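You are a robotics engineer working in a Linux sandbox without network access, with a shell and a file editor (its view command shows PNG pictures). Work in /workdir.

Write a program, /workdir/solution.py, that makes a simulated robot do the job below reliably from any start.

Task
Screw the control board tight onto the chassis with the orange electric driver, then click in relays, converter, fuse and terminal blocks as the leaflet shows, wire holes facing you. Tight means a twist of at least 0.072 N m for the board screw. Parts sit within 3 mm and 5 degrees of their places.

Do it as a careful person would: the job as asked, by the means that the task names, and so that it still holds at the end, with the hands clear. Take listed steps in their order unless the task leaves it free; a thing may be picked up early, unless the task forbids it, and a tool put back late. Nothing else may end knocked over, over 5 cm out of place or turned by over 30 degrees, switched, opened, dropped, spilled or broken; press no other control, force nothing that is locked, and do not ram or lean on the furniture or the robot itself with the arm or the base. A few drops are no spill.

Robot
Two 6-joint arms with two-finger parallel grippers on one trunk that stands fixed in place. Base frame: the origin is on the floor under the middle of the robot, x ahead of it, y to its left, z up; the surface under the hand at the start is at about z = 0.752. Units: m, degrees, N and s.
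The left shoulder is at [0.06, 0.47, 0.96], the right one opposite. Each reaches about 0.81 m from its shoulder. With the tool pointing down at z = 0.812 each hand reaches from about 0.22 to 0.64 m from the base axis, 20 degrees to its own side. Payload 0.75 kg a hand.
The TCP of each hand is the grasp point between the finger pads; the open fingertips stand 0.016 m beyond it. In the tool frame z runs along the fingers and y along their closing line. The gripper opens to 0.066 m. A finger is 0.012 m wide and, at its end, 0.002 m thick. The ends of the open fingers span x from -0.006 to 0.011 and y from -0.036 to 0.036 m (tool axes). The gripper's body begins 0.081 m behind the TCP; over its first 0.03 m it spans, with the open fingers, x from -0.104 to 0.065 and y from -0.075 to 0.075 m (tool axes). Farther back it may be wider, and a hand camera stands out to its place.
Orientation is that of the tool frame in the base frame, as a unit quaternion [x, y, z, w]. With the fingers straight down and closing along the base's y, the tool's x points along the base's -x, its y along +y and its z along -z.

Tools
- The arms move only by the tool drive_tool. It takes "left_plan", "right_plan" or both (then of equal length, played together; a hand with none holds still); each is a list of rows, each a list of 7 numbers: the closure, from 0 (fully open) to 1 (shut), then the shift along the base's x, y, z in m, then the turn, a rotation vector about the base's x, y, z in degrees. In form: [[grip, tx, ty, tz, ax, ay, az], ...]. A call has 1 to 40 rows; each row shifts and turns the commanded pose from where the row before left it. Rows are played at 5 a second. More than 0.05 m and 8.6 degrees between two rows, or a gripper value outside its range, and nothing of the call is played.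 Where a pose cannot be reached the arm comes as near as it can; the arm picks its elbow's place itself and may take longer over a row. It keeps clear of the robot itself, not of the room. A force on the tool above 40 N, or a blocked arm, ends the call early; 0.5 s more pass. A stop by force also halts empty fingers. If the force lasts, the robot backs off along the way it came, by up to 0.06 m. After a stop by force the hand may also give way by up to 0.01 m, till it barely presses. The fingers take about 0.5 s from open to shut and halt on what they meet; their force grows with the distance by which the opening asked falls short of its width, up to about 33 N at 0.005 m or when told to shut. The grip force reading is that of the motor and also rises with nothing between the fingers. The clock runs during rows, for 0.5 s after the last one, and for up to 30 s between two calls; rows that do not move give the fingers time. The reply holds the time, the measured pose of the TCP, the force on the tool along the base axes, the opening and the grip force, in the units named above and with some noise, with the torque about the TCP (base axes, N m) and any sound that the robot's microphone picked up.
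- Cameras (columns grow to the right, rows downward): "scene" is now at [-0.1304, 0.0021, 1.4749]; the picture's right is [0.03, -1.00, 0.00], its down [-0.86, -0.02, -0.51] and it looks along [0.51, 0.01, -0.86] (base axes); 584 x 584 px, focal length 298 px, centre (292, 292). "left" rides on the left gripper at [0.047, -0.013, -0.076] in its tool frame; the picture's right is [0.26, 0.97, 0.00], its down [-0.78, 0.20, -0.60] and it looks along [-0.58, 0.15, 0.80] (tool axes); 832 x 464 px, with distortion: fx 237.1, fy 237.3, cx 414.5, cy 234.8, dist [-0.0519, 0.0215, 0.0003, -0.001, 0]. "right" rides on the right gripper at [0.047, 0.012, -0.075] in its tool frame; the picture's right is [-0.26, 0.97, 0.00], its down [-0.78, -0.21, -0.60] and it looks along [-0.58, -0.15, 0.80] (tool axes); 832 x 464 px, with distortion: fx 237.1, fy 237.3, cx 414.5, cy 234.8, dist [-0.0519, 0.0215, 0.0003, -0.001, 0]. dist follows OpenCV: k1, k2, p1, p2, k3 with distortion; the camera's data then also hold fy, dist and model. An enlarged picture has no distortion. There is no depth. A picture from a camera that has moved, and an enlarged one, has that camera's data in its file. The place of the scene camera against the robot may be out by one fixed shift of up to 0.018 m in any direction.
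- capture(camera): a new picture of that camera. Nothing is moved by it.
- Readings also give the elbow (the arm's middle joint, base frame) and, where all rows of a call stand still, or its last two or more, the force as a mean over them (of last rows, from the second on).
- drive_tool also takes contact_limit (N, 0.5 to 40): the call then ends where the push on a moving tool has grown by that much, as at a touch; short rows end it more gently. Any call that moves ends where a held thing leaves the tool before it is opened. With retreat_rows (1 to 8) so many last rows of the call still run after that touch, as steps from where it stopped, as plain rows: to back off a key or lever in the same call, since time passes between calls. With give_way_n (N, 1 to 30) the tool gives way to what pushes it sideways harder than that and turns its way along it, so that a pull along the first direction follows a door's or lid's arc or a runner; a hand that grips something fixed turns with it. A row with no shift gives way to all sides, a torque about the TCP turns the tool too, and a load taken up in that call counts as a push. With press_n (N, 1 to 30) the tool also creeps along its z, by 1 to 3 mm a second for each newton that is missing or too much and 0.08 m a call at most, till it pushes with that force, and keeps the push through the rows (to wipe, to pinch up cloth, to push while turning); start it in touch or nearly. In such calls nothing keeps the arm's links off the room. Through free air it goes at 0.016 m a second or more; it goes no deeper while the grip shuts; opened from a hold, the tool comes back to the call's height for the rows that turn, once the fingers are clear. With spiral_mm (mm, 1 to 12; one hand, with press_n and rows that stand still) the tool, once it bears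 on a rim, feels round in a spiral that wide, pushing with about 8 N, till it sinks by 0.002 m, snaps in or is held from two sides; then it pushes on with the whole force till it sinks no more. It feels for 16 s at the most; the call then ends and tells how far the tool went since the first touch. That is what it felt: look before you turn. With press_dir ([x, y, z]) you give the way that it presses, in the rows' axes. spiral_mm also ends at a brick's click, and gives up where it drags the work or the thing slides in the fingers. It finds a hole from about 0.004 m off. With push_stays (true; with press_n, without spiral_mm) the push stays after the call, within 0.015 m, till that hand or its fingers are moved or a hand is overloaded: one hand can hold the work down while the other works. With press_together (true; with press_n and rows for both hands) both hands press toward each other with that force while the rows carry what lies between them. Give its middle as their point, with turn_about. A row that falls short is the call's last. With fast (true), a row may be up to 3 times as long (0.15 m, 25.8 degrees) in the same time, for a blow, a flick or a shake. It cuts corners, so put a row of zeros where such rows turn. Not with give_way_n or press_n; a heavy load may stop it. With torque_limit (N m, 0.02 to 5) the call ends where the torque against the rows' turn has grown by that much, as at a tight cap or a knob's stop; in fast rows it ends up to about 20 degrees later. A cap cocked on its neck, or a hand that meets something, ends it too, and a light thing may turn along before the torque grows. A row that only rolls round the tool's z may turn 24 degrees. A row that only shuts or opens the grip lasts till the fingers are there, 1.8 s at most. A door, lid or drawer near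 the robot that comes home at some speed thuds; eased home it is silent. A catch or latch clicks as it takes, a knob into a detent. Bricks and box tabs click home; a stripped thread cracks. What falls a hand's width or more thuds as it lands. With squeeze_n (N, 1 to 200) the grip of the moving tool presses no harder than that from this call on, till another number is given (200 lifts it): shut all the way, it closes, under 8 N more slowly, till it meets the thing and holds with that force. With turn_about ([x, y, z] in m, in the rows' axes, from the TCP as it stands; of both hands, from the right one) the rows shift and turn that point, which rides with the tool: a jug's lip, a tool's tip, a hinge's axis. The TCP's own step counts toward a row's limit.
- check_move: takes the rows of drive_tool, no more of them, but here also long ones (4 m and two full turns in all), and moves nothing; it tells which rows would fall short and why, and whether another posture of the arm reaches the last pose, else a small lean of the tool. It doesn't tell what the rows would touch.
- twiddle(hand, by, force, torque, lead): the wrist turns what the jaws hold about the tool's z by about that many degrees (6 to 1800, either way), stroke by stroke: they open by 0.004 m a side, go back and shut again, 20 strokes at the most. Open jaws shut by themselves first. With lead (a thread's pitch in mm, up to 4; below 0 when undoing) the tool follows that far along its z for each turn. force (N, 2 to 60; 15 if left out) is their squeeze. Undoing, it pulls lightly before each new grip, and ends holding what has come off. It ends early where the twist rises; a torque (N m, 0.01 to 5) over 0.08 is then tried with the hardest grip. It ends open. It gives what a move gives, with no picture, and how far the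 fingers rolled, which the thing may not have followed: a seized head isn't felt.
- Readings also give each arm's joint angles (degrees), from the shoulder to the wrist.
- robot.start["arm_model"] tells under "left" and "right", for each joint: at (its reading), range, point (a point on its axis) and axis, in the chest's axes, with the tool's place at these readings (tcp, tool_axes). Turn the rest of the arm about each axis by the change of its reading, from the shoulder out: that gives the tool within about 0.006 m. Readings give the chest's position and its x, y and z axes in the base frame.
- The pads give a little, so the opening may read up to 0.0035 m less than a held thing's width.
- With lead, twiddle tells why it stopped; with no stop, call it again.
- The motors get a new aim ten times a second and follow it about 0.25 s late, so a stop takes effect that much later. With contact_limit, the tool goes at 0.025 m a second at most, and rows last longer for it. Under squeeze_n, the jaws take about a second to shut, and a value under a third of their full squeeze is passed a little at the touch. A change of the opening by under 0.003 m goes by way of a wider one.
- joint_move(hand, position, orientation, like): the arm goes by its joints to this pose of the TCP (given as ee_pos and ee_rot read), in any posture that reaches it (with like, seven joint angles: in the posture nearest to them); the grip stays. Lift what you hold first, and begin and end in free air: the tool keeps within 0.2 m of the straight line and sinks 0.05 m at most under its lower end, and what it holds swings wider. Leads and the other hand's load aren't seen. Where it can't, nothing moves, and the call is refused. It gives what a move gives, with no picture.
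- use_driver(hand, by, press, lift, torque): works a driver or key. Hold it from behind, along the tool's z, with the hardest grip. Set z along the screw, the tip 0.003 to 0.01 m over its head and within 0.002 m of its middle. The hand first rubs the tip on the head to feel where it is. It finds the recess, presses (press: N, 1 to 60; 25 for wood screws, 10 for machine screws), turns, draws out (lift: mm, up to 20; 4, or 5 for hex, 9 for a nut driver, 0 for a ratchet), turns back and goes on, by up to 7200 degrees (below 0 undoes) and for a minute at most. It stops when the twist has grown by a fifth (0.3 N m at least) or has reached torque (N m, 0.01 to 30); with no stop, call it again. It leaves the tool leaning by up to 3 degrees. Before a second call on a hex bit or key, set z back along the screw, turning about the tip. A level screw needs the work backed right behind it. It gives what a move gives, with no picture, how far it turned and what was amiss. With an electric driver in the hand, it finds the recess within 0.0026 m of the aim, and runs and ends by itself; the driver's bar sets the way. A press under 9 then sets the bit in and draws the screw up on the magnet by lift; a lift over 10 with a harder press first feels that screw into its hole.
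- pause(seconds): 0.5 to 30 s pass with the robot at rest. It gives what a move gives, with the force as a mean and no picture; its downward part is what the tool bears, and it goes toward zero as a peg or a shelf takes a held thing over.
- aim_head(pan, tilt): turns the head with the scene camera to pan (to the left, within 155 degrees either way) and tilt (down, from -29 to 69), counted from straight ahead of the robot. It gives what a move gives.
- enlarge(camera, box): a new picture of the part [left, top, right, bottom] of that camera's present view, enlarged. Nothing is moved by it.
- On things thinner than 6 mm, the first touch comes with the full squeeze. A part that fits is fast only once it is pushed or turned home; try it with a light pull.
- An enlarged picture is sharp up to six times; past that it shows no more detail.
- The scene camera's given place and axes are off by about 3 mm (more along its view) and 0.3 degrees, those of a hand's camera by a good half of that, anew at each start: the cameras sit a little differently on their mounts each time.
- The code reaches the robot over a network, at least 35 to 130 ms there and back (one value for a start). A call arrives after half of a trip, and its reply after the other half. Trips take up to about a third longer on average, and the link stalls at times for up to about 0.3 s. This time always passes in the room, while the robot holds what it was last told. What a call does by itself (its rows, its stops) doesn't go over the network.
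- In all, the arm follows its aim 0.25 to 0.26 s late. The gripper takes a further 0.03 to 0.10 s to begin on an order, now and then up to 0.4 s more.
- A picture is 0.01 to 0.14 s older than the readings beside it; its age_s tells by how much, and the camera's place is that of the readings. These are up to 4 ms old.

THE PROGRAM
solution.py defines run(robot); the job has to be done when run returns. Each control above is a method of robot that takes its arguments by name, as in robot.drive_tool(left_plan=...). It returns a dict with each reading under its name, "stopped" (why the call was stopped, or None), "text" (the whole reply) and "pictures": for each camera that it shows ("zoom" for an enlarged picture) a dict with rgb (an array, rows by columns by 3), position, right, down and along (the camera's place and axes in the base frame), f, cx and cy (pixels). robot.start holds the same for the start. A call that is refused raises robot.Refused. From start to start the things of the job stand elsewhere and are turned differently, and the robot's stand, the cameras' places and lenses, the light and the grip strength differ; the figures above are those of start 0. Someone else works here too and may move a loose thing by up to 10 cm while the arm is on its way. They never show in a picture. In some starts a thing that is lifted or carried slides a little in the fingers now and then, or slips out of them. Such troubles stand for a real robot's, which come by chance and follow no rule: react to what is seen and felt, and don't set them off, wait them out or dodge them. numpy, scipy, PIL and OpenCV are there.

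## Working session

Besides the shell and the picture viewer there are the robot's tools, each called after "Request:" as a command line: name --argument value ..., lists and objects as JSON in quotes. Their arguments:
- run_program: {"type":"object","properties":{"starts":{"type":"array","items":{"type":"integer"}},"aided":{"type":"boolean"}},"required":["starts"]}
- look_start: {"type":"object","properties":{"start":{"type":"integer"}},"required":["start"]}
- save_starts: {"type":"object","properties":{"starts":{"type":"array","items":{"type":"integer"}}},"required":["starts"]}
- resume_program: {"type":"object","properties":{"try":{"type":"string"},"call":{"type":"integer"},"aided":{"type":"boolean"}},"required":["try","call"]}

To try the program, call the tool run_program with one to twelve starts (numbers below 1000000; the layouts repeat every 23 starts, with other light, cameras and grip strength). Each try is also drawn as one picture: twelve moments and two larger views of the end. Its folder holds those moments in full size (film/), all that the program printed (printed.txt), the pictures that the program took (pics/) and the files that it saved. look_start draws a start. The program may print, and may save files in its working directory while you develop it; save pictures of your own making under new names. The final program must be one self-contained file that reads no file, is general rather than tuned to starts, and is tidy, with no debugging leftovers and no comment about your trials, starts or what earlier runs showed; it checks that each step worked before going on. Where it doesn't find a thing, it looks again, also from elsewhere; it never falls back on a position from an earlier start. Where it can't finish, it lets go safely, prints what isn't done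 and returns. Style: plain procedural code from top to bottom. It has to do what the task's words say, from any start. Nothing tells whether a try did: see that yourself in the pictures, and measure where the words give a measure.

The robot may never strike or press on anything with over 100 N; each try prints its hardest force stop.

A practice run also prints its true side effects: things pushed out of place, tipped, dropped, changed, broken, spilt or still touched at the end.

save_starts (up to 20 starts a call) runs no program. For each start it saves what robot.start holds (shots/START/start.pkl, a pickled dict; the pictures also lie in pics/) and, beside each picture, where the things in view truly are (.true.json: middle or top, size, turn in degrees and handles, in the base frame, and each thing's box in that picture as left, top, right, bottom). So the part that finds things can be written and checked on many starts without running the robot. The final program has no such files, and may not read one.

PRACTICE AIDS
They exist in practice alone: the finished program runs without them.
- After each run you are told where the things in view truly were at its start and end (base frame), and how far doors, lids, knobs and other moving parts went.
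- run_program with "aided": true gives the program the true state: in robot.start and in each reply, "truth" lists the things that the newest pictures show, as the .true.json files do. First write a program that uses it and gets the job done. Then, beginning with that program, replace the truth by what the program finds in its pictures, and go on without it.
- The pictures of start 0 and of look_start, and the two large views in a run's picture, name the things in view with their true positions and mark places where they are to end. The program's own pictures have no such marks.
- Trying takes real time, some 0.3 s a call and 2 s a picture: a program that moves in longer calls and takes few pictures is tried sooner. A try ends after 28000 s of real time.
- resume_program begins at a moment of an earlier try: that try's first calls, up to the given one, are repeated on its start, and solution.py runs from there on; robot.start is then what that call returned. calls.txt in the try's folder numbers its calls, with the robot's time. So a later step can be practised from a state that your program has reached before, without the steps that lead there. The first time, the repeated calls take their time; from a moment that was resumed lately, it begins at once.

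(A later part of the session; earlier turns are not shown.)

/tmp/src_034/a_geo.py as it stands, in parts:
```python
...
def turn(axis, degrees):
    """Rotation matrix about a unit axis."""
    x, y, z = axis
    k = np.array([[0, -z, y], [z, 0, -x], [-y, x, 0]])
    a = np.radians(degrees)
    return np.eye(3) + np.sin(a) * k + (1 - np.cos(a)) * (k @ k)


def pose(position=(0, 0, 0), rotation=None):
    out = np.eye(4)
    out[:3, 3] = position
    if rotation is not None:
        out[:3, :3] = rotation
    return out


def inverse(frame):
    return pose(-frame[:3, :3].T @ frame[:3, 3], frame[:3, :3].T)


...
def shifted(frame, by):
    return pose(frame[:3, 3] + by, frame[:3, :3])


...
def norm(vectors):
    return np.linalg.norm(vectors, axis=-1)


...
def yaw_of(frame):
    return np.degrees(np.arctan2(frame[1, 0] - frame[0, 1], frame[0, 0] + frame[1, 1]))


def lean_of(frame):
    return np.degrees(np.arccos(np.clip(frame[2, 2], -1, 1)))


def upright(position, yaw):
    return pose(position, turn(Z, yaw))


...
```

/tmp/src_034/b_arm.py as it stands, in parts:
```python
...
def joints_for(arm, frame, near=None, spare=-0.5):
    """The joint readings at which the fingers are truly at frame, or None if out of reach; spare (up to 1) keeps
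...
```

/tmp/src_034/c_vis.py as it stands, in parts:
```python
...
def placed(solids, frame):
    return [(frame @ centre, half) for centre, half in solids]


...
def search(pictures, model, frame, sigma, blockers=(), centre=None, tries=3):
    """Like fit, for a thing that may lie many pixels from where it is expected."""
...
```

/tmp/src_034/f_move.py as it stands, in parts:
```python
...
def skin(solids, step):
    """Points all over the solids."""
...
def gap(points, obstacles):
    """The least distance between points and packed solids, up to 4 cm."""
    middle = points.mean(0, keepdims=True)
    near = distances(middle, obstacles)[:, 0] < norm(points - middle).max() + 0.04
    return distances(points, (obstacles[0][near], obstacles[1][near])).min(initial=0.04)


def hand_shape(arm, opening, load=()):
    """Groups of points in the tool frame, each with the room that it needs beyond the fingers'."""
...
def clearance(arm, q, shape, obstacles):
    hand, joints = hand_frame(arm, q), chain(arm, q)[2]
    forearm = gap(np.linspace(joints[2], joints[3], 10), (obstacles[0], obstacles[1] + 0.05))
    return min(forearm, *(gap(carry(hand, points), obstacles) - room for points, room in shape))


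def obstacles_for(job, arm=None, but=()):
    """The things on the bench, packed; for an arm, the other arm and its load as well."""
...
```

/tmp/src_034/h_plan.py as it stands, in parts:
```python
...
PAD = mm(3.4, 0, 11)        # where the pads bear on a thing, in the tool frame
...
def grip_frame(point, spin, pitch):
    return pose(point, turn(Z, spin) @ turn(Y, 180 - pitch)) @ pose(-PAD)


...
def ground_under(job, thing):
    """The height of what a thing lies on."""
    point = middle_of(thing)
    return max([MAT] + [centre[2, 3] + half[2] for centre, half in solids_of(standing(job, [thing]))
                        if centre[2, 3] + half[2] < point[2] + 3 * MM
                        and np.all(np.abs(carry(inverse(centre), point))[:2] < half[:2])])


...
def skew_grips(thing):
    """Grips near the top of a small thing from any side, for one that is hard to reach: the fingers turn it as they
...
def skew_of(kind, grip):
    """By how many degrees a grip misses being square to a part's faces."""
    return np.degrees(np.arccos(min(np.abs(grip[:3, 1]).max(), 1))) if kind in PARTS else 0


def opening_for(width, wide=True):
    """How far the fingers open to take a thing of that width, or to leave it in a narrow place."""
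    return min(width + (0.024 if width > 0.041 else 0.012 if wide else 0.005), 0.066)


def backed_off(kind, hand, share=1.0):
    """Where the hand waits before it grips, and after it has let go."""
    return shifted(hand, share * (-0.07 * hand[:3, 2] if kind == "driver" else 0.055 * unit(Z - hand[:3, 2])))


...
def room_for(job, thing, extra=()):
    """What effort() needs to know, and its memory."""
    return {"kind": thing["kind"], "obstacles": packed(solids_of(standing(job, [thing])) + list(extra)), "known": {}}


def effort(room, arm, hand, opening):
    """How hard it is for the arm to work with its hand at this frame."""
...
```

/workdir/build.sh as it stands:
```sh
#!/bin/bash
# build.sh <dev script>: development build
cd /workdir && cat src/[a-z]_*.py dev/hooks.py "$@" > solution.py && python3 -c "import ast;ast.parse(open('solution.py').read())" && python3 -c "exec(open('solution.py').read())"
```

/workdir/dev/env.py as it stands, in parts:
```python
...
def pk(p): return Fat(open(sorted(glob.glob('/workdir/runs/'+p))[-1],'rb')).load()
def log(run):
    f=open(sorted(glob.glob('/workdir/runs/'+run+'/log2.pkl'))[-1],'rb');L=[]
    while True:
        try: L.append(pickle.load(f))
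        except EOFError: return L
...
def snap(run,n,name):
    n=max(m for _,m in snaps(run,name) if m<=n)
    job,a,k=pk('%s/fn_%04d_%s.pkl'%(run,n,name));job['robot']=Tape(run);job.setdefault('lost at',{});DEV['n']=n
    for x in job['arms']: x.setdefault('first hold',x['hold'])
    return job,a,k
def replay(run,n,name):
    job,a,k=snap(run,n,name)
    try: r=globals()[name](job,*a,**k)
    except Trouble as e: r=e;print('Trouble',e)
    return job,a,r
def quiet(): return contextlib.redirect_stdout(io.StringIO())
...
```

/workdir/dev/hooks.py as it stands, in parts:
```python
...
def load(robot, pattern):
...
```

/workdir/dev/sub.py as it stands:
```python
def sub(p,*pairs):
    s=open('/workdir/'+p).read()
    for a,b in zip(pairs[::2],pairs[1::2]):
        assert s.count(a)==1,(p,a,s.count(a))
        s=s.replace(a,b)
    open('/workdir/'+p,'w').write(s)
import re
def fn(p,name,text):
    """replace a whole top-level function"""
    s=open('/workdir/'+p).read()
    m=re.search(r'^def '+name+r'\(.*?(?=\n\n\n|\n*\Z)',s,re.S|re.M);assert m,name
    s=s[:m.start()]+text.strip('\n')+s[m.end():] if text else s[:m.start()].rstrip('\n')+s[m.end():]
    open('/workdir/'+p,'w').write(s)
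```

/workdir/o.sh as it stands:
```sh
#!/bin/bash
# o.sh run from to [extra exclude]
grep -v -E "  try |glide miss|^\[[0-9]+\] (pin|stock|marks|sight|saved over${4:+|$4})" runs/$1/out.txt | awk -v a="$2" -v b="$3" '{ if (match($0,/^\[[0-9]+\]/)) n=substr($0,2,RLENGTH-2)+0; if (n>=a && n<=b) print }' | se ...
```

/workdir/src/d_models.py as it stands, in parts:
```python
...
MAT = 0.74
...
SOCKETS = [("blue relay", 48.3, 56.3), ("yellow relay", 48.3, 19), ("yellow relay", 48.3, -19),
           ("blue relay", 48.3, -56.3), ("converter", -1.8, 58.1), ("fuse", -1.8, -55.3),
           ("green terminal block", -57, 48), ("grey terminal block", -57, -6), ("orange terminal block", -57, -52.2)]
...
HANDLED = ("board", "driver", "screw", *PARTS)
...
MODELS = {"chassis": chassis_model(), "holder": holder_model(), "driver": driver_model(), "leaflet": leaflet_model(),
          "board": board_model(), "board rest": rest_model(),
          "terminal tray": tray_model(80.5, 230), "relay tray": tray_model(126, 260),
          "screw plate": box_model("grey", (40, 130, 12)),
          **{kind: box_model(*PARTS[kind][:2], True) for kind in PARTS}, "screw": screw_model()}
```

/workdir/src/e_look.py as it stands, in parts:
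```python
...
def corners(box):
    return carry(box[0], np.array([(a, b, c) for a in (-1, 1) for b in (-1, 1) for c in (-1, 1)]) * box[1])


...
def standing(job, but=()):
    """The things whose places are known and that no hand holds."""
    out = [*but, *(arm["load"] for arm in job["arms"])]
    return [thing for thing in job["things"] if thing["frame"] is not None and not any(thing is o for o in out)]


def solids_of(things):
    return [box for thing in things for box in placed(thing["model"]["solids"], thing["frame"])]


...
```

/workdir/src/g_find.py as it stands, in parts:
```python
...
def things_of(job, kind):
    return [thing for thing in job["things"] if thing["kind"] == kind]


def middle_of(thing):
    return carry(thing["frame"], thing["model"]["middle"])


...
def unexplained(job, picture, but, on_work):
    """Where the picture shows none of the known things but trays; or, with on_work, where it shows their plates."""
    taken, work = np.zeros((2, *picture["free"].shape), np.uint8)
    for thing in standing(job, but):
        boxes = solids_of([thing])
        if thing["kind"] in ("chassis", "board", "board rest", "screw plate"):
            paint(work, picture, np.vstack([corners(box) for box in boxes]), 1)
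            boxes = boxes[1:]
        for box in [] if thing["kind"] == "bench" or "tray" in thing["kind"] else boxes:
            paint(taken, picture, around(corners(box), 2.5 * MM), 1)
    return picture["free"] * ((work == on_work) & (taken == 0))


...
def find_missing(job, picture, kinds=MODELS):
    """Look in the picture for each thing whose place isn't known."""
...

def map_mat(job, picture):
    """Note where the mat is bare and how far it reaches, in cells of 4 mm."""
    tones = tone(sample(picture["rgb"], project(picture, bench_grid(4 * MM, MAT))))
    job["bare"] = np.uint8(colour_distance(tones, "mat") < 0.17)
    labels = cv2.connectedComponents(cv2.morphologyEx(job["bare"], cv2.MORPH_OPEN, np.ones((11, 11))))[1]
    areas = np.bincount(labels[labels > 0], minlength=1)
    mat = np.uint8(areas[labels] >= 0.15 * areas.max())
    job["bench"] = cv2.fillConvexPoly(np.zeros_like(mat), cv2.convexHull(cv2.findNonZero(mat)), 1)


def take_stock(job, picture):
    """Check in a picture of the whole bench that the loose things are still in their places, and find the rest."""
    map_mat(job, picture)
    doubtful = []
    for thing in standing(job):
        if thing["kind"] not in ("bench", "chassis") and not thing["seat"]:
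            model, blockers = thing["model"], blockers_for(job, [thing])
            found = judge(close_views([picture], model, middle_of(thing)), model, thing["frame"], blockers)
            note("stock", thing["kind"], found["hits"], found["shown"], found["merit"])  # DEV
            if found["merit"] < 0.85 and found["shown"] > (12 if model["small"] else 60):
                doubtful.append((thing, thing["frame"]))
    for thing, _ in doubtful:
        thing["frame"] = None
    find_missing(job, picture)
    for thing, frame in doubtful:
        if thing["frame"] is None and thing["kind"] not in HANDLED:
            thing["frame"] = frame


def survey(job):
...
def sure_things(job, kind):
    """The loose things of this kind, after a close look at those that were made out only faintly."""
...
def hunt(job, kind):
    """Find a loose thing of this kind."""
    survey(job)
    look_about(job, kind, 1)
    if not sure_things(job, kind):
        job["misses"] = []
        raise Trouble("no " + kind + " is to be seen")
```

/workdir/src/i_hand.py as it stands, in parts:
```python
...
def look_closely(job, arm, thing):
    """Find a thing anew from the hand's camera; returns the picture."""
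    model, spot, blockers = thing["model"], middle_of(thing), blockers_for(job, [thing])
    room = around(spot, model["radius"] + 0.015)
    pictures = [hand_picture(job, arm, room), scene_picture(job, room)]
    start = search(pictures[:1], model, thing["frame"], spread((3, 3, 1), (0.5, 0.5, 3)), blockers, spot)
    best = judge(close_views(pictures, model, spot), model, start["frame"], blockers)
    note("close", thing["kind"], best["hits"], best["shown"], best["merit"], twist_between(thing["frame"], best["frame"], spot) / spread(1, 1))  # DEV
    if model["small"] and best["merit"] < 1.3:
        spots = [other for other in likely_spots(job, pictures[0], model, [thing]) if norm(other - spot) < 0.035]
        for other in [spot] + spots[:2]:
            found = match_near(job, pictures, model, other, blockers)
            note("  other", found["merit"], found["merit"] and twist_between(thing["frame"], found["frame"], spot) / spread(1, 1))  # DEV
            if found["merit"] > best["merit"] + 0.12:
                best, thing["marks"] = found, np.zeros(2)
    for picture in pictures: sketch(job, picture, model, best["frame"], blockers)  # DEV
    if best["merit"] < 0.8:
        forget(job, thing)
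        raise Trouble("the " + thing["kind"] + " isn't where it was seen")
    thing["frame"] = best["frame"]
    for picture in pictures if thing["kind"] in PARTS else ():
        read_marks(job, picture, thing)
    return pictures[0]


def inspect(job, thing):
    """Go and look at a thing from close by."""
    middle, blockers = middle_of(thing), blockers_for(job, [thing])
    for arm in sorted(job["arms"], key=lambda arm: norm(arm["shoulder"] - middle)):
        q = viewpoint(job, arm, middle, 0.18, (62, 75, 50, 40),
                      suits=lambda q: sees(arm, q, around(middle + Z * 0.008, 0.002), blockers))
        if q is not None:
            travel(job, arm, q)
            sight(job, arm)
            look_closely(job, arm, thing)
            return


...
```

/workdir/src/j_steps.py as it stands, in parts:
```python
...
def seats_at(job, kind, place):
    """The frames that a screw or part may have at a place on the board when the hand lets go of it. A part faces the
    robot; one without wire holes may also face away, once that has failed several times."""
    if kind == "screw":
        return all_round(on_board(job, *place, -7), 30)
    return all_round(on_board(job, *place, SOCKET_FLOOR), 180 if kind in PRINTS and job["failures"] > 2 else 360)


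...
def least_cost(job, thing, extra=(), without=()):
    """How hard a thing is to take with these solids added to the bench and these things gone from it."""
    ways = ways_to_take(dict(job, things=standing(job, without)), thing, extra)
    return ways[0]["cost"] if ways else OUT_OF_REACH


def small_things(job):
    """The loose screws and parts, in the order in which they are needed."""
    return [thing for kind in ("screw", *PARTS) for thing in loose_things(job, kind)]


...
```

```bash
cd /workdir; cat > /tmp/t2.py <<'E'
exec(open('/workdir/dev/env.py').read())
job=pk('042_start195/job_0705_trouble.pkl')
if isinstance(job,tuple): job=job[0]
th=things_of(job,'orange terminal block')[0]
th['frame']=upright([0.6567,-0.0485,MAT],98.3)
room=room_for(job,th)
top=np.r_[0.6567,-0.0485,MAT+0.018]
arm=job['arms'][1]
for pitch in range(42,61,3):
 for spin in np.arange(18.3,50,10):
  for roll in (-15,-20,-25,-30,-35,-40,-45,-55):
    hand=grip_frame(top,spin,pitch)@pose(PAD,turn(Z,roll))@pose(-PAD)
    g=inverse(th['frame'])@hand
    w=np.ptp(corners(solids_of([th])[0])@hand[:3,1])
    e=[effort(room,arm,hand,opening_for(w,wide)) for wide in (True,False)]
    if min(e)<100: print(pitch,spin,roll,np.round(e,1),round(w*1000),round(skew_of('fuse',g)),g[:3,1].round(2))
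E
python3 /tmp/t2.py; cat dev/full.py; cat dev/hooks.py | head -120
```

```text
import traceback, json
def run(robot):
    real = sys.stdout
    robot = begin(robot)
    cfg = json.load(open('/workdir/dev/cfg.json'))
    if robot.start['t'] > 0: job = load(robot, cfg['resume'])
    else: job = new_job(robot); job['at'] = 0
    steps = steps_of(job)[:cfg.get('upto', 99)]
    try:
        if robot.start['t'] > 0 and cfg.get('tidy'): tidy_up(job)
        while job['at'] < len(steps):
            note('STEP', job['at'], steps[job['at']][0])
            if not attempt(job, *steps[job['at']]): break
            job['at'] += 1; save(job, 'step%02d' % job['at'])
        stand_down(job)
    except Exception:
        traceback.print_exc(file=sys.stdout); save(job, 'crash')
    save(job, 'end')
    sys.stdout = real
    print('done', job['at'], 'of', len(steps))
    print(''.join([l for l in open('out.txt') if l.startswith(('While', 'Traceback'))][:22]))

import pickle, time, sys, os, glob
np.set_printoptions(precision=2, suppress=True, linewidth=220)
DEV = {'n': 0, 'k': 0, 'sk': True}
def note(*a):
    print('[%d]' % DEV['n'], *['%.3g' % x if isinstance(x, (float, np.floating)) else x for x in a])
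def draw(pic, model, frame, im=None, sc=1, blockers=()):
    if im is None: im = cv2.resize(np.clip(pic['rgb'][:, :, ::-1], 0, 255).astype(np.uint8), None, fx=sc, fy=sc, interpolation=cv2.INTER_CUBIC)
    keep, found, n, w = match_edges(pic, model, frame, 3, blockers)
    uv = project(pic, carry(frame, model['edges'][keep, AT]))
    for a, b, c in zip(uv, found, w):
        ok = c > 0.3 and norm(a - b) < 1.3
        cv2.circle(im, tuple((((a + .5) * sc - .5) * 8).round().astype(int).tolist()), 7, (255, 0, 255) if ok else (0, 0, 255), -1, cv2.LINE_AA, 3)
    return im
def sketch(job, pic, model, frame, blockers=()):
    if isinstance(DEV['sk'], list): DEV['sk'].append(draw(pic, model, frame, blockers=blockers))
    elif DEV['sk']:
        DEV['k'] += 1
        cv2.imwrite('sk_%04d_%03d.jpg' % (DEV['n'], DEV['k']), draw(pic, model, frame, blockers=blockers), [cv2.IMWRITE_JPEG_QUALITY, 85])
class Rec:
    def __init__(s, robot):
        s.robot = robot; s.start = robot.start; s.Refused = robot.Refused; s.r = robot.start; s.f = open('log2.pkl', 'wb'); s.truth = list(robot.start.get('truth', []))
    def __getattr__(s, name):
        def call(**k):
            t = time.time(); r = getattr(s.robot, name)(**k); DEV['n'] += 1
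            if 'left_ee_pos' in r: s.r = r
            if r.get('truth'): s.truth = r['truth']
            pickle.dump((DEV['n'], name, k, {a: b for a, b in r.items() if a != 'pictures'}, time.time() - t), s.f); s.f.flush()
            extra = {a: b for a, b in r.items() if not a.startswith(('left', 'right', 'chest', 'head')) and 'times;' not in a and a not in ('t', 'text', 'pictures', 'truth', 'taken', 'stops so far') and b is not None}
            if 'out of reach' in r.get('text', ''): extra['oor'] = [l for l in r['text'].split('\n') if 'out of reach' in l]
            if extra: print('   #', DEV['n'], name, extra)
            return r
        return call
class Slim(pickle.Pickler):
    def persistent_id(s, o):
        if isinstance(o, dict):
            for k, m in MODELS.items():
                if o is m: return ('m', k)
        if isinstance(o, Rec): return ('r', 0)
        if isinstance(o, np.ndarray) and o.size > 200000: return ('a', o.shape)
class Fat(pickle.Unpickler):
    def persistent_load(s, p): return MODELS[p[1]] if p[0] == 'm' else None if p[0] == 'r' else np.full(p[1], 255, np.uint8)
def save(job, tag):
    Slim(open('job_%04d_%s.pkl' % (DEV['n'], tag.replace(' ', '_')), 'wb')).dump((job, DEV['n']))
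    note('saved', tag, 't=%.0f' % job['robot'].r['t'], 'cpu=%.0f' % time.process_time())
def snapped(f):
    def g(job, *a, **k):
        if isinstance(job['robot'], Rec): Slim(open('fn_%04d_%s.pkl' % (DEV['n'], f.__name__), 'wb')).dump((job, a, k))
        return f(job, *a, **k)
    return g
for _n in ('look_closely', 'measure_load', 'see_seated', 'sight', 'survey', 'take'): globals()[_n] = snapped(globals()[_n])
def load(robot, pattern):
    job, DEV['n'] = Fat(open(sorted(glob.glob('/workdir/runs/' + pattern))[-1], 'rb')).load()
    job['robot'] = robot; job.setdefault('lost at', {}); job.setdefault('failures', 0)
    for a in job['arms']: a.setdefault('first hold', a['hold'])
    for a in job['arms']: a['rest'][:3, :3] = Rotation.from_matrix(a['rest'][:3, :3]).as_matrix()
    for t in job['things']:
        t.setdefault('shaken', t['kind'] in job['lost at']); t.setdefault('faint', False)
        if t['kind'] in MODELS: t['model'] = MODELS[t['kind']]
    return job
def begin(robot):
    sys.stdout = open('out.txt', 'w', buffering=1)
    return Rec(robot)
def sketch_all(job, p):
    if DEV['sk'] is False: return
    im = None
    for t in standing(job)[1:]: im = draw(p, t['model'], t['frame'], im, 1, blockers_for(job, [t]))
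    if isinstance(DEV['sk'], list): return DEV['sk'].append(im)
    cv2.imwrite('survey_%04d.jpg' % DEV['n'], im)
```

```bash
cd /workdir; nproc; ls runs | cut -c1-3 | uniq -c; cat > /tmp/t3.py <<'E'
exec(open('/workdir/dev/env.py').read())
import re
n=0
for f in sorted(glob.glob('/workdir/runs/*/out.txt')):
    run=f.split('/')[-2];txt=open(f).read();n+=1
    if "isn't where it was seen" not in txt: continue
    try: L=log(run)
    except Exception: continue
    m=re.search(r"the ([a-z ]+) isn't where it was seen\n\[(\d+)\]",txt);kind,c=m.group(1),int(m.group(2))
    plan=[l for l in txt[:m.start()].split('\n') if ' plan '+kind in l]
    fo=[l for l in txt[m.start():].split('\n') if 'found '+kind in l]
    print(run,c,re.sub(' +',' ',plan[-1])[:70] if plan else None,'->',re.sub(' +',' ',fo[0])[:70] if fo else None)
print(n)
E
python3 /tmp/t3.py
```

```text
2
      8 030
     12 031
     12 032
      1 033
     12 034
      1 035
     12 036
      8 037
     12 038
      1 039
     12 040
     12 041
     12 042
030_start80 548 [544] plan yellow relay [0.56 0.43 0.76] left cost 0.281 pitch 22.5 wi -> [561] found yellow relay [529.22 486.88 761.49] -26.3 0.109 77 0.939 1
030_start85 453 [449] plan blue relay [0.42 0.46 0.76] left cost 0.549 pitch 29.9 widt -> [466] found blue relay [323.42 456.44 757.5 ] 23.1 0.0997 79 0.878 1.5
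031_start102 176 [172] plan screw [ 0.49 -0.42 0.75] right cost 1.67 pitch 15.5 width 0 -> [189] found screw [627.57 371.69 756.01] -0.131 0.00465 11 0.524 0.866
031_start91 448 [444] plan yellow relay [0.61 0.33 0.76] left cost 2.41 pitch 44.9 wid -> [461] found yellow relay [549.5 349.34 761.54] -1.55 0.102 79 0.963 1.
031_start99 538 [534] plan converter [0.63 0.37 0.75] left cost 0.685 pitch 7.32 width -> [551] found converter [650.99 284.03 749. ] -89.9 0.0311 72 0.973 1.39
032_start102 470 [466] plan blue relay [0.61 0.39 0.76] left cost 0.3 pitch 22.6 width  -> [483] found blue relay [550.24 404.4 761.5 ] -28.4 0.102 82 1 1.98
032_start121 442 [437] plan yellow relay [0.37 0.02 0.76] right cost 0.868 pitch 29.6 w -> [452] found yellow relay [374.17 -33.99 757.5 ] -95.5 0.0869 66 1 1.87
032_start123 377 [373] plan yellow relay [0.56 0.2 0.76] left cost 1.52 pitch 30.1 widt -> [388] found yellow relay [556.99 293.6 761.5 ] 64.9 0.103 82 0.988 1.9
036_start144 554 [549] plan yellow relay [0.35 0.14 0.76] right cost 1.86 pitch 44.4 wi -> [564] found yellow relay [373.84 91.83 757.5 ] -89.2 0.0987 61 0.924 1
036_start148 572 [567] plan blue relay [0.32 0.07 0.76] right cost 0.398 pitch 30.2 wid -> [584] found blue relay [318.35 2.59 757.5 ] 2.32 0.159 69 1 1.9
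037_start151 266 [262] plan screw [0.59 0.27 0.75] left cost 1.94 pitch 23.1 width 0.00 -> [293] found screw [546.48 243.2 752. ] 0.0917 0.00761 8 1 1.09
040_start163 639 [634] plan green terminal block [0.29 0.02 0.75] left cost 0.0069 pitc -> [651] found green terminal block [285.46 104.52 751. ] -28.4 0.135 62 
041_start177 416 [412] plan yellow relay [0.61 0.13 0.76] left cost 2.18 pitch 45 width -> [429] found yellow relay [648.35 51.85 757.5 ] -80.6 0.086 61 1 1.87
041_start178 553 [548] plan blue relay [ 0.33 -0.07 0.76] right cost 0.837 pitch 44.3 w -> [565] found blue relay [327.81 -3.07 757.5 ] 64.6 0.143 84 0.988 1.92
041_start179 548 [544] plan green terminal block [ 0.57 -0.1 0.75] right cost 0.524 pit -> [560] found green terminal block [ 650.91 -126.17 751. ] -20.8 0.0305 
041_start180 441 [437] plan blue relay [0.53 0.64 0.76] left cost 0.0285 pitch 7.49 wid -> [454] found blue relay [441.25 680.93 757.5 ] 60 0.0991 67 0.985 1.93
041_start181 659 [655] plan grey terminal block [ 0.33 -0.06 0.75] right cost 3.08 pitc -> [671] found grey terminal block [ 309.87 -130.71 747. ] -19.6 90 53 0.
041_start186 546 [542] plan converter [0.43 0.64 0.75] left cost 0.315 pitch 0.354 widt -> [559] found converter [484.9 625.77 749. ] 16.9 0.0661 69 0.986 1.79
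042_start187 385 [381] plan blue relay [0.55 0.37 0.76] left cost 0.733 pitch 22.5 widt -> None
042_start188 424 [420] plan yellow relay [0.56 0.22 0.76] left cost 0.209 pitch 7.55 wi -> [437] found yellow relay [517.79 223.51 761.5 ] -11.8 0.107 77 0.928 1
042_start190 484 [480] plan blue relay [0.61 0.38 0.76] left cost 0.781 pitch 0.361 wid -> [497] found blue relay [649.61 313.35 761.5 ] 15.4 0.0664 59 0.983 1.8
042_start193 518 [514] plan yellow relay [0.31 0.36 0.76] left cost 1.63 pitch 14.9 wid -> [531] found yellow relay [309.95 359.12 757.5 ] 28.1 0.07 57 0.826 1.2
042_start195 688 [684] plan orange terminal block [ 0.62 -0.11 0.75] right cost 14.1 pi -> [698] found orange terminal block [656.73 -48.45 751. ] 98.3 0.0444 37
042_start196 570 [566] plan grey terminal block [ 0.29 -0.55 0.75] right cost 0.022 pit -> [582] found grey terminal block [ 296.88 -612.62 751. ] -58.6 0.0656 5
042_start197 814 [810] plan orange terminal block [ 0.49 -0.35 0.75] right cost 0.141 p -> [827] found orange terminal block [ 436.44 -412.44 750. ] 69.8 90 44 0
90
```

```bash
cd /workdir; cat > dev/movesim.py <<'E'
exec(open('/workdir/dev/env.py').read())
import time
rng=np.random.default_rng(int(sys.argv[1]))
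bad=[];tot=0
runs=sorted(glob.glob('/workdir/runs/04[01]_start*'))[:23][int(sys.argv[1])%2::2]
for r in runs:
    run=r.split('/')[-1]
    job=pk(run+'/job_*_step14.pkl')[0]
    parts=[box for kind, x, y in SOCKETS for box in placed(MODELS[kind]["solids"], seats_at(job, kind, (x, y))[0])]
    small=small_things(job);nb=0;n=0
    for th in small:
        old=th['frame'];g=ground_under(job,th)
        idx=[k for k,_,_ in SOCKETS].index(th['kind'])
        if min(norm((middle_of(th)-a['shoulder'])[:2]) for a in job['arms'])<0.0: continue
        k=0
        for _ in range(200):
            if k>=8: break
            a=rng.uniform(0,360);d=rng.uniform(.04,.1)
            th['frame']=upright(old[:3,3]+turn(Z,a)[:,0]*d,yaw_of(old)+rng.uniform(-20,20)) if lean_of(old)<20 else shifted(old,turn(Z,a)[:,0]*d)
            pts=skin(solids_of([th]),0.006)+Z*0.001
            if abs(ground_under(job,th)-g)>1e-3 or gap(pts,obstacles_for(job,but=[th]))<0.0005 or middle_of(th)[0]<0.27: continue
            k+=1;tot+=1;n+=1
            c=least_cost(job,th,parts[:idx],[s for s in small if s is not th])
            if c>=100: bad.append((run,th['kind'],th['frame'],idx));nb+=1;print('   ',th['kind'],old[:2,3],middle_of(th)[:2]*1000)
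        th['frame']=old
    print(run,nb,n,flush=True)
print(len(bad),tot);pickle.dump(bad,open('/tmp/bad%s.pkl'%sys.argv[1],'wb'))
E
export OMP_NUM_THREADS=1 OPENBLAS_NUM_THREADS=1; (python3 dev/movesim.py 0 > /tmp/m0.txt 2>&1 &) ; time python3 dev/movesim.py 1 > /tmp/m1.txt 2>&1; sleep 20; cat /tmp/m0.txt /tmp/m1.txt
```

```text
040_start163 0 72
040_start165 0 64
040_start167 0 72
040_start169 0 72
    converter [0.73 0.35] [808.8  383.83]
    converter [0.73 0.35] [813.38 317.83]
    converter [0.73 0.35] [813.3  317.95]
040_start171 3 72
040_start173 0 72
    blue relay [0.63 0.15] [712.5  105.51]
    yellow relay [0.75 0.29] [806.19 257.64]
    yellow relay [0.75 0.29] [835.34 252.38]
    yellow relay [0.75 0.29] [799.14 242.81]
    yellow relay [0.75 0.29] [798.56 230.9 ]
041_start175 5 72
    blue relay [0.7  0.26] [765.4  239.92]
    blue relay [0.7  0.26] [792.22 240.16]
    blue relay [0.7  0.26] [777.4  281.02]
    blue relay [0.7  0.26] [743.3  187.97]
    yellow relay [0.61 0.13] [657.14  41.09]
041_start177 5 72
    blue relay [0.71 0.29] [790.26 243.11]
    blue relay [0.71 0.29] [777.07 263.71]
    blue relay [0.71 0.29] [781.   241.25]
    converter [0.58 0.09] [593.3    6.73]
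041_start179 4 72
    blue relay [0.76 0.33] [845.13 348.53]
    blue relay [0.76 0.33] [802.12 310.31]
    blue relay [0.76 0.33] [853.98 348.26]
041_start181 3 72
    blue relay [0.75 0.25] [828.57 265.98]
    blue relay [0.75 0.25] [791.   171.56]
    blue relay [0.75 0.25] [814.87 288.7 ]
    blue relay [0.75 0.25] [787.34 310.52]
    green terminal block [ 0.64 -0.16] [707.09 -90.63]
    green terminal block [ 0.64 -0.16] [ 722.51 -198.54]
    green terminal block [ 0.64 -0.16] [ 713.34 -207.2 ]
    green terminal block [ 0.64 -0.16] [ 715.69 -120.26]
041_start183 8 72
    blue relay [0.69 0.12] [685.86  78.56]
    blue relay [0.69 0.12] [704.42  69.33]
    blue relay [0.69 0.12] [701.    62.91]
    blue relay [0.69 0.12] [697.5   31.62]
    yellow relay [0.75 0.31] [788.72 258.04]
    yellow relay [0.75 0.31] [819.59 326.93]
    yellow relay [0.75 0.31] [798.91 293.99]
    yellow relay [0.75 0.31] [807.76 240.32]
    yellow relay [0.75 0.31] [819.58 247.21]
041_start185 9 72
37 856
    yellow relay [0.63 0.1 ] [637.24  22.56]
    yellow relay [0.63 0.1 ] [641.24  27.21]
    yellow relay [0.63 0.1 ] [667.21  44.98]
    converter [0.71 0.2 ] [753.43 213.95]
    converter [0.71 0.2 ] [789.21 174.62]
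    converter [0.71 0.2 ] [759.19 119.9 ]
040_start164 6 72
    blue relay [0.73 0.4 ] [813.11 363.  ]
040_start166 1 72
040_start168 0 72
040_start170 0 72
    converter [0.64 0.1 ] [649.72  40.04]
    converter [0.64 0.1 ] [671.21  56.87]
    orange terminal block [ 0.62 -0.11] [ 660.65 -101.92]
    orange terminal block [ 0.62 -0.11] [645.48 -45.15]
040_start172 4 72
040_start174 0 72
    converter [0.74 0.39] [808.05 388.88]
    converter [0.74 0.39] [782.76 372.34]
    converter [0.74 0.39] [784.66 397.46]
    converter [0.74 0.39] [794.71 351.25]
    converter [0.74 0.39] [792.36 442.91]
041_start176 5 64
    blue relay [0.63 0.08] [658.51  11.43]
    blue relay [0.63 0.08] [654.63 -12.58]
041_start178 2 64
    yellow relay [0.74 0.39] [823.37 418.61]
041_start180 1 72
    blue relay [0.64 0.08] [722.23  41.39]
041_start182 1 72
    fuse [0.7  0.25] [756.47 217.36]
    fuse [0.7  0.25] [784.82 299.37]
041_start184 2 72
22 776
real	2m7.414s
user	2m6.970s
sys	0m0.031s
```

```bash
cd /workdir; cat > /tmp/t4.py <<'E'
exec(open('/workdir/dev/env.py').read())
bad=sum((pickle.load(open('/tmp/bad%d.pkl'%i,'rb')) for i in (0,1)),[])
for run,kind,F,idx in bad:
    job=pk(run+'/job_*_step14.pkl')[0]
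    parts=[box for k, x, y in SOCKETS for box in placed(MODELS[k]["solids"], seats_at(job, k, (x, y))[0])]
    small=small_things(job);th=things_of(job,kind)[0];th['frame']=F
    job['things']=standing(job,[s for s in small if s is not th])
    room=room_for(job,th,parts[:idx])
    d=min(norm(middle_of(th)-a['shoulder']) for a in job['arms'])
    if d>0.775: continue
    res={}
    pts=corners(solids_of([th])[0])
    for roll in (0,-15,15,-30,30):
      for grip,w in skew_grips(th):
        hand=F@grip@pose(PAD,turn(Z,roll))@pose(-PAD);w=np.ptp(pts@hand[:3,1])
        for arm in job['arms']:
            q=joints_for(arm,hand,spare=0)
            if q is None: continue
            sh=hand_shape(arm,opening_for(w,False))
            c=clearance(arm,q,sh,room['obstacles'])
            q2=joints_for(arm,backed_off(kind,hand),q,0);q3=joints_for(arm,shifted(hand,Z*.04),q,0)
            c2=-1 if q2 is None or q3 is None else clearance(arm,q2,sh,room['obstacles'])
            ptp=999 if c2==-1 else np.ptp([q,q2,q3],axis=0).max()
            sc=min(c*1000,c2*1000,(69.7-q[1])*4, 80-ptp)
            if sc>res.get(abs(roll),(-999,))[0]: res[abs(roll)]=(round(sc,1),round(c*1000),round(c2*1000),round(q[1],1),round(ptp))
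    print(run,kind,middle_of(th)[:2]*1000,round(d,3),{k:tuple(float(x) for x in v) for k,v in res.items()})
E
python3 /tmp/t4.py
```

```text
041_start175 blue relay [712.5  105.51] 0.774 {0: (-4.8, -5.0, 2.0, 68.3, 37.0), 15: (-3.4, -3.0, -2.0, 69.5, 16.0), 30: (-4.5, -4.0, -4.0, 69.6, 16.0)}
041_start177 blue relay [765.4  239.92] 0.769 {0: (1.3, 1.0, 16.0, 68.8, 57.0), 15: (-2.5, -2.0, 14.0, 68.8, 56.0), 30: (-1.6, -2.0, 8.0, 68.8, 56.0)}
041_start177 blue relay [777.4  281.02] 0.769 {0: (3.0, 12.0, 37.0, 69.0, 48.0), 15: (3.1, 7.0, 37.0, 68.9, 48.0), 30: (3.2, 7.0, 37.0, 68.9, 48.0)}
041_start177 blue relay [743.3  187.97] 0.766 {0: (-3.8, -4.0, 6.0, 68.2, 47.0), 15: (-4.6, -5.0, 5.0, 68.7, 20.0), 30: (-5.2, -5.0, 13.0, 69.3, 16.0)}
041_start177 yellow relay [657.14  41.09] 0.763 {0: (0.6, 1.0, 26.0, 69.0, 15.0), 15: (3.7, 4.0, 14.0, 67.8, 15.0), 30: (3.8, 4.0, 23.0, 68.8, 18.0)}
041_start179 blue relay [777.07 263.71] 0.773 {0: (3.6, 11.0, 25.0, 68.8, 74.0), 15: (0.4, 7.0, 33.0, 69.6, 29.0), 30: (0.6, 7.0, 29.0, 69.5, 29.0)}
041_start179 converter [593.3    6.73] 0.737 {0: (-2.2, -2.0, 19.0, 69.4, 12.0), 15: (1.6, 2.0, 20.0, 68.5, 12.0), 30: (-2.8, -3.0, 24.0, 69.6, 12.0)}
041_start183 blue relay [787.34 310.52] 0.772 {0: (0.5, 12.0, 37.0, 69.6, 54.0), 15: (0.6, 7.0, 37.0, 69.5, 55.0), 30: (0.7, 7.0, 37.0, 69.5, 57.0)}
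041_start183 green terminal block [ 722.51 -198.54] 0.746 {0: (-11.5, -12.0, -9.0, 69.5, 13.0), 15: (-10.2, -8.0, -10.0, 68.5, 12.0), 30: (-10.1, -10.0, -8.0, 67.3, 13.0)}
041_start183 green terminal block [ 713.34 -207.2 ] 0.735 {0: (-11.5, -12.0, -9.0, 69.2, 11.0), 15: (-9.8, -10.0, -6.0, 69.4, 11.0), 30: (-9.6, -9.0, -10.0, 68.6, 11.0)}
041_start183 green terminal block [ 715.69 -120.26] 0.772 {0: (-4.5, -5.0, 18.0, 69.4, 15.0), 15: (1.0, 1.0, 15.0, 69.5, 15.0), 30: (-2.6, -3.0, 19.0, 69.5, 15.0)}
041_start185 blue relay [685.86  78.56] 0.765 {0: (0.9, 1.0, 37.0, 68.8, 15.0), 15: (1.9, 2.0, 37.0, 68.7, 15.0), 30: (2.0, 2.0, 37.0, 68.6, 15.0)}
040_start164 yellow relay [637.24  22.56] 0.758 {0: (-5.3, -5.0, 18.0, 68.7, 40.0), 15: (-3.8, -4.0, 19.0, 67.7, 14.0), 30: (-4.1, -4.0, 21.0, 69.0, 14.0)}
040_start164 yellow relay [641.24  27.21] 0.758 {0: (-1.9, -2.0, 21.0, 68.0, 14.0), 15: (-0.3, 0.0, 26.0, 69.3, 15.0), 30: (-3.0, -3.0, 19.0, 68.7, 14.0)}
040_start164 yellow relay [667.21  44.98] 0.768 {0: (0.2, 3.0, 12.0, 69.7, 16.0), 15: (3.9, 5.0, 18.0, 68.7, 16.0), 30: (1.4, 1.0, 15.0, 67.9, 21.0)}
040_start164 converter [753.43 213.95] 0.769 {0: (-2.3, -2.0, 37.0, 69.2, 26.0), 15: (-0.0, 0.0, 37.0, 69.3, 16.0), 30: (-6.6, -7.0, 37.0, 69.2, 16.0)}
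040_start172 converter [649.72  40.04] 0.76 {0: (-4.0, -4.0, 8.0, 69.0, 13.0), 15: (-0.7, -1.0, 12.0, 69.0, 13.0), 30: (-5.1, -5.0, 13.0, 69.0, 13.0)}
040_start172 converter [671.21  56.87] 0.767 {0: (0.4, 0.0, 9.0, 68.3, 13.0), 15: (0.8, 1.0, 10.0, 68.3, 13.0), 30: (-4.1, -4.0, 4.0, 69.6, 14.0)}
040_start172 orange terminal block [ 660.65 -101.92] 0.735 {0: (-3.5, -4.0, 12.0, 68.9, 11.0), 15: (-4.8, -5.0, 10.0, 67.1, 12.0), 30: (-5.3, -5.0, 8.0, 69.2, 12.0)}
040_start172 orange terminal block [645.48 -45.15] 0.753 {0: (-1.5, -2.0, 28.0, 67.2, 13.0), 15: (4.0, 4.0, 9.0, 68.5, 13.0), 30: (4.5, 4.0, 9.0, 68.5, 13.0)}
041_start176 converter [782.76 372.34] 0.759 {}
041_start176 converter [784.66 397.46] 0.758 {}
041_start176 converter [794.71 351.25] 0.774 {}
041_start176 converter [792.36 442.91] 0.763 {}
041_start184 fuse [756.47 217.36] 0.769 {0: (0.8, 1.0, 17.0, 68.7, 66.0), 15: (-2.4, -2.0, 12.0, 68.9, 27.0), 30: (-1.3, -1.0, 12.0, 68.9, 27.0)}
041_start184 fuse [784.82 299.37] 0.773 {0: (-7.7, 3.0, 37.0, 69.6, 88.0), 15: (-5.8, -2.0, 37.0, 69.6, 86.0), 30: (-4.4, -2.0, 37.0, 69.7, 84.0)}
```

```bash
cd /workdir; python3 - <<'E'
import sys;sys.path.insert(0,'dev')
from sub import *
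sub('src/g_find.py','''    map_mat(job, picture)
    doubtful = []
''','''    map_mat(job, picture)
    find_missing(job, picture, ("chassis", "holder", "driver", "leaflet", "board"))
    doubtful = []
''')
sub('src/g_find.py','''        if thing["frame"] is None and thing["kind"] not in HANDLED:
            thing["frame"] = frame''','''        if thing["kind"] not in HANDLED and (thing["frame"] is None or norm((thing["frame"] - frame)[:3, 3]) > 0.115):
            thing["frame"] = frame''')
E
sed -n '/^def take_stock/,/^def survey/p' src/g_find.py
```

```text
def take_stock(job, picture):
    """Check in a picture of the whole bench that the loose things are still in their places, and find the rest."""
    map_mat(job, picture)
    find_missing(job, picture, ("chassis", "holder", "driver", "leaflet", "board"))
    doubtful = []
    for thing in standing(job):
        if thing["kind"] not in ("bench", "chassis") and not thing["seat"]:
            model, blockers = thing["model"], blockers_for(job, [thing])
            found = judge(close_views([picture], model, middle_of(thing)), model, thing["frame"], blockers)
            note("stock", thing["kind"], found["hits"], found["shown"], found["merit"])  # DEV
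            if found["merit"] < 0.85 and found["shown"] > (12 if model["small"] else 60):
                doubtful.append((thing, thing["frame"]))
    for thing, _ in doubtful:
        thing["frame"] = None
    find_missing(job, picture)
    for thing, frame in doubtful:
        if thing["kind"] not in HANDLED and (thing["frame"] is None or norm((thing["frame"] - frame)[:3, 3]) > 0.115):
            thing["frame"] = frame


def survey(job):
```

```bash
cd /workdir; python3 - <<'E'
import sys;sys.path.insert(0,'dev')
from sub import *
sub('src/g_find.py','''    find_missing(job, picture, ("chassis", "holder", "driver", "leaflet", "board"))
''','')
sub('src/g_find.py','''    """Check in a picture of the whole bench that the loose things are still in their places, and find the rest."""''',
'''    """Check in a picture of the whole bench that the loose things are still in their places, and find the rest. A tray
    or stand that isn't found close to its place is taken to be merely covered."""''')
sub('src/g_find.py','''    if not sure_things(job, kind):
        job["misses"] = []
''','''    if not sure_things(job, kind):
        for point in [point for other, point in job["misses"] if other == kind]:
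            job["lost at"].setdefault(kind, point)
        job["misses"] = []
''')
E
cat > /tmp/t5.py <<'E'
exec(open('/workdir/dev/env.py').read())
with quiet(): job,a,r=replay('042_start187',59,'survey')
print(things_of(job,'board rest')[0]['frame'][:3,3]);F=things_of(job,'board rest')[0]['frame']
job,a,k=snap('042_start187',398,'survey');things_of(job,'board rest')[0]['frame']=F
survey(job)
E
python3 /tmp/t5.py | grep -v try; ./o.sh 042_start188 0 2000 | grep -n -B12 -A6 "doesn't reach"
```

```text
[0.39 0.32 0.74]
[398] stock holder 100 113 1.19
[398] stock driver 158 163 1.28
[398] stock leaflet 114 154 1.06
[398] stock board rest 65 68 1.23
[398] stock terminal tray 89 92 1.26
[398] stock relay tray 85 89 1.24
[398] stock screw plate 74 89 1.13
[398] stock blue relay 57 60 1.84
[398] stock yellow relay 72 79 1.7
[398] stock yellow relay 78 88 1.52
[398] stock converter 72 73 1.69
[398] stock fuse 58 64 1.47
[398] stock green terminal block 63 67 1.78
[398] stock grey terminal block 44 55 1.56
[398] stock orange terminal block 48 56 1.59
[398] found blue relay [562.95 268.82 761.49] -64.4 0.128 63 1 1.92
[398] marks blue relay 2 1 0.689 0.882
[398] print blue relay 0.407 0.793
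346-[446] settle miss [0.58 -0.36 1.3 0.01 0.09 0.04] [-3.4 2.6 0.8]
347-[447] opening 27 28 [-0.53 -0.56 1.37 -0.08 0.09 -0.31]
348-[456] load 105 0.929 [-1.21 -0.12 -0.69 1.04 0.18 0.16] tip [-1.15 -0.51 -0.65]
349-[458] settle miss [-0.39 0.42 -0.89 0.06 0.32 -0.11] [-5.3 4. -0.2]
350-[459] push 6 [-1.7 -0.64 0.08 -0.15 0.33 -0.17] [-2.1 3.1 7.4]
351-[459] stir 0 0 [-1.68 -0.61 -2.39]
352-[460] push 11 [-1.37 0.03 3.6 0. -0.21 -0.34] [0.4 0.3 9. ]
353-[461] push 14 [-1.44 -0.18 3.39 -0.21 0.05 -0.19] [0.7 -0.9 8.4]
354-[462] push 19 [-1.61 0.12 3.39 0.24 -0.16 -0.3 ] [3.6 -4.5 7.3]
355-[463] push 24 [-1.25 -0.27 3.15 -0.15 -0.24 -0.2 ] [3.9 -5.5 10. ]
356-[464] push 2 [-0.34 -1.68 3.22 -0.32 -0.22 -0.37] [-4.6 4. 3.6]
357-[468] load 52 0.897 [-0.92 0.18 -0.37 0.08 0.6 0.11] tip [-0.72 0.12 -0.21]
358:While trying to click in the yellow relay at (48.3, -19): the left hand doesn't reach
359-[468] saved trouble t=644 cpu=66
360-[471] load 53 0.981 [-2.1 0.87 -0.65 0.71 0.36 -0.09] tip [-1.98 0.66 -0.56]
361-[476] load 70 0.875 [3.1 -0.89 0.68 -0.38 -0.62 -0.08] tip [2.9 -0.75 0.47]
362-[481] load 67 0.944 [-0.34 -0.09 1.18 1. 0.22 0.87] tip [-0.26 -0.65 1.23]
363-[482] push 0.8 [-0. -0.71 1.34 -0.05 0.15 -0.17] [-3.4 3.4 4.7]
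364-[497] plan yellow relay [0.34 0.15 0.76] left cost 2.14 pitch 45.2 width 0.028 skew 0 stop None
```

```bash
cd /workdir; ./o.sh 042_start188 437 540 | grep -v -E "print|settle"; echo ------; ./o.sh 042_start194 0 2000 | grep -B45 -A3 "doesn't go down" | grep -v settle
```

```text
[437] found yellow relay [517.79 223.51 761.5 ] -11.8 0.107 77 0.928 1.9
[437] plan yellow relay [0.52 0.22 0.76] left cost 6.14 pitch 37.6 width 0.028 skew 0 stop None
[441] close yellow relay 50 50 1.73 [-0.63 -0.19 0.27 0.15 -0.07 -0.73]
[443] near 67 0.632 0.982 [-0.42 0.24 -0.5 -0.35 -0.7 -0.09]
[447] opening 27 28 [-0.53 -0.56 1.37 -0.08 0.09 -0.31]
[456] load 105 0.929 [-1.21 -0.12 -0.69 1.04 0.18 0.16] tip [-1.15 -0.51 -0.65]
[459] push 6 [-1.7 -0.64 0.08 -0.15 0.33 -0.17] [-2.1 3.1 7.4]
[459] stir 0 0 [-1.68 -0.61 -2.39]
[460] push 11 [-1.37 0.03 3.6 0. -0.21 -0.34] [0.4 0.3 9. ]
[461] push 14 [-1.44 -0.18 3.39 -0.21 0.05 -0.19] [0.7 -0.9 8.4]
[462] push 19 [-1.61 0.12 3.39 0.24 -0.16 -0.3 ] [3.6 -4.5 7.3]
[463] push 24 [-1.25 -0.27 3.15 -0.15 -0.24 -0.2 ] [3.9 -5.5 10. ]
[464] push 2 [-0.34 -1.68 3.22 -0.32 -0.22 -0.37] [-4.6 4. 3.6]
[468] load 52 0.897 [-0.92 0.18 -0.37 0.08 0.6 0.11] tip [-0.72 0.12 -0.21]
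While trying to click in the yellow relay at (48.3, -19): the left hand doesn't reach
[468] saved trouble t=644 cpu=66
[471] load 53 0.981 [-2.1 0.87 -0.65 0.71 0.36 -0.09] tip [-1.98 0.66 -0.56]
[476] load 70 0.875 [3.1 -0.89 0.68 -0.38 -0.62 -0.08] tip [2.9 -0.75 0.47]
[481] load 67 0.944 [-0.34 -0.09 1.18 1. 0.22 0.87] tip [-0.26 -0.65 1.23]
[482] push 0.8 [-0. -0.71 1.34 -0.05 0.15 -0.17] [-3.4 3.4 4.7]
[497] plan yellow relay [0.34 0.15 0.76] left cost 2.14 pitch 45.2 width 0.028 skew 0 stop None
[501] close yellow relay 66 67 1.68 [0.21 0.84 -0.22 -0.15 -0.01 -0.54]
[503] near 122 0.871 0.857 [0.08 0.03 0.27 -0.04 0. -0.11]
[506] opening 27 28 [-0.01 -0.13 -1.19 0.23 -0.43 -0.33]
[515] load 111 0.917 [-0.23 -0.21 -0.19 0.88 0.2 -0.11] tip [-0.18 -0.41 -0.13]
 # 519 drive_tool {'heard': 'snap'}
[519] push 6 [-0.84 -0.01 -5.01 0. 0.27 -0.24] [3.9 -2.1 7.8]
[519] stir 0 0 [-0.83 -0.02 -7.52]
[520] push 11 [-0.64 -0.31 -0.15 -0.58 0.04 -0.28] [-1.7 2.3 14.5]
[521] push 2 [-0.47 -0.57 -0.14 -0.24 0.1 -0.34] [-5.5 3.9 4.4]
[526] seated yellow relay 139 0.927 [0.13 -0.1 -0.16 -0.16 0.29 -0.12]
[526] saved step17 t=716 cpu=69
[526] STEP 17 click in the blue relay at (48.3, -56.3)
[526] plan blue relay [0.63 -0.01 0.76] right cost 14.5 pitch 54 width 0.035 skew 40 stop None
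[531] close blue relay 88 88 1.93 [-0.25 -1.63 0.3 0.41 -0.49 0.24]
[533] near 125 0.874 0.789 [-0.2 -0.3 0.09 -0.03 -0.09 -0.09]
[535] opening 33.5 35 [0.96 0.19 -0.2 -0.14 -0.15 -0.26]
[538] load 62 0.805 [-1.27 -0.17 0.39 -0.26 1.35 0.12] tip [-0.85 -0.04 -0.23]
[538] plan blue relay [0.63 -0.01 0.76] right cost 1.02 pitch 56 width 0.035 skew 40.1 stop (array([0.27, -0.07, 0.74]), np.float64(0.0))
------
[125] dab 0 [0. 0.] [1.64 -0.32 -1.42]
[126] push 1.5 [0.8 -0.16 2.56 -0.15 -0.21 -0.06] [-2.6 2.4 3.8]
[126] deeper [1.63 -0.32 -1.46]
[129] push 1.2 [0.15 -0.29 0.26 -0.2 -0.33 0.05] [1.3 -1.1 1.7]
[129] dab 1 [-0.74 0.15] [-0.59 -0.15 -1.26]
[130] push 1.5 [-0.09 -0.21 2.52 -0.21 0.06 0. ] [-3.5 3. 4.5]
[130] deeper [-0.38 -0.28 -1.49]
[134] load 35 0.7 [-0.33 -0.43 -0.56 -0.35 0.47 0.3 ] tip [-0.23 -0.34 -0.58]
[137] push 1.2 [1.84 -1.83 2.46 -0.51 -0.58 0.03] [-2.2 2.4 3.1]
[137] dab 2 [-0.27 0.21] [1.57 -1.62 0.92]
[141] push 1.2 [1.78 -1.14 1.14 -0.53 -0.49 0.21] [0.9 -0.1 1.5]
[141] dab 3 [-0.89 0.94] [0.88 -0.21 -0.39]
[143] push 1.2 [0.78 -0.73 0.51 -0.35 -0.29 0.11] [-1.9 1.3 0.4]
[143] dab 4 [-1.4 1.24] [-0.62 0.5 -1.01]
[144] push 1.5 [-0.21 0.57 1.36 0.1 -0.21 0.04] [-1. 1.2 0.1]
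[144] deeper [-0.51 0.82 -2.65]
[145] push 0.5 [0.97 -0.45 3.27 -0.05 -0.27 -0.11] [-3.7 3.1 3.5]
[146] push 0.5 [1.5 -0.71 3.24 -0.36 -0.65 -0.12] [-3.4 2.4 6.6]
[150] load 39 0.78 [0.78 0.17 -0. -0.18 0.46 -0.01] tip [0.88 0.2 -0.01]
[156] load 34 0.694 [0.02 -0.01 -0.34 -0.16 -0.11 0.05] tip [-0.01 0.03 -0.34]
[158] push 1.2 [0.66 -0.63 0.57 -0.12 -0.24 -0.07] [-1. 0.6 1.7]
[158] dab 0 [0. 0.] [0.66 -0.63 -0.95]
[160] push 1.2 [1.46 -1.4 2.42 -0.44 -0.6 0.01] [-1.3 0.4 3.7]
[160] dab 1 [-0.3 0.28] [1.16 -1.12 0.88]
[164] load 35 0.745 [0.01 0.54 0.13 0.39 -0.14 -0.23] tip [-0.02 0.45 0.14]
[167] push 1.2 [0.87 -0.27 -0.16 -0.22 -0.13 0.02] [-1.3 1.1 1.9]
[167] dab 2 [-1.02 0.79] [-0.15 0.52 -1.67]
[168] push 1.5 [0.11 0.73 -1.28 0.19 -0. 0.05] [-2.6 3.1 1.3]
[168] deeper [0.04 0.98 -5.27]
[169] push 0.5 [1.57 -0.09 2.97 -0.05 -0.28 0.04] [-3.7 3. 6.9]
[170] push 0.5 [1.55 -0.11 2.85 -0.17 -0.16 -0.27] [-6.1 4.1 10.4]
[174] load 35 0.761 [0.49 -0.3 -0.08 -0.05 0.79 0.06] tip [0.65 -0.29 -0.11]
[180] load 31 0.633 [-0.24 -0.13 -0.18 0.03 0.41 0.03] tip [-0.16 -0.13 -0.2 ]
[182] push 1.2 [-0.21 0.83 -1.75 0.07 0.06 -0.03] [0.1 0. 1.1]
[182] dab 0 [0. 0.] [-0.21 0.83 -3.24]
[183] push 1.5 [-0.15 0.54 -1.52 0.08 0.07 -0.03] [1. 0.2 2.6]
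[183] deeper [-0.26 0.96 -5.52]
[184] push 0.5 [0.53 0.17 2.89 0. -0.04 0.03] [-6.2 5.5 5.7]
[185] push 0.5 [0.64 0.18 2.82 -0.11 -0.26 -0.04] [-5.3 3.7 8.5]
[189] load 39 0.75 [-0.55 -0.18 0.02 0.07 0.5 0.01] tip [-0.45 -0.19 0. ]
While trying to set a screw at (63, 100): the screw doesn't go down its hole
[189] saved trouble t=249 cpu=43
[191] load 31 0.795 [-0.31 -0.01 0.41 -0.55 1.12 0.22] tip [-0.08 0.11 0.36]
[197] load 32 0.865 [0.66 -0.15 -0.62 0.38 0.5 -0.12] tip [0.77 -0.24 -0.63]
```

```bash
cd /workdir; ./build.sh dev/full.py; cat dev/cfg.json; df -h /workdir | tail -1; du -sh runs
```

```text
{}
/dev/vda        252G   24G   58G  30% /
22G	runs
```

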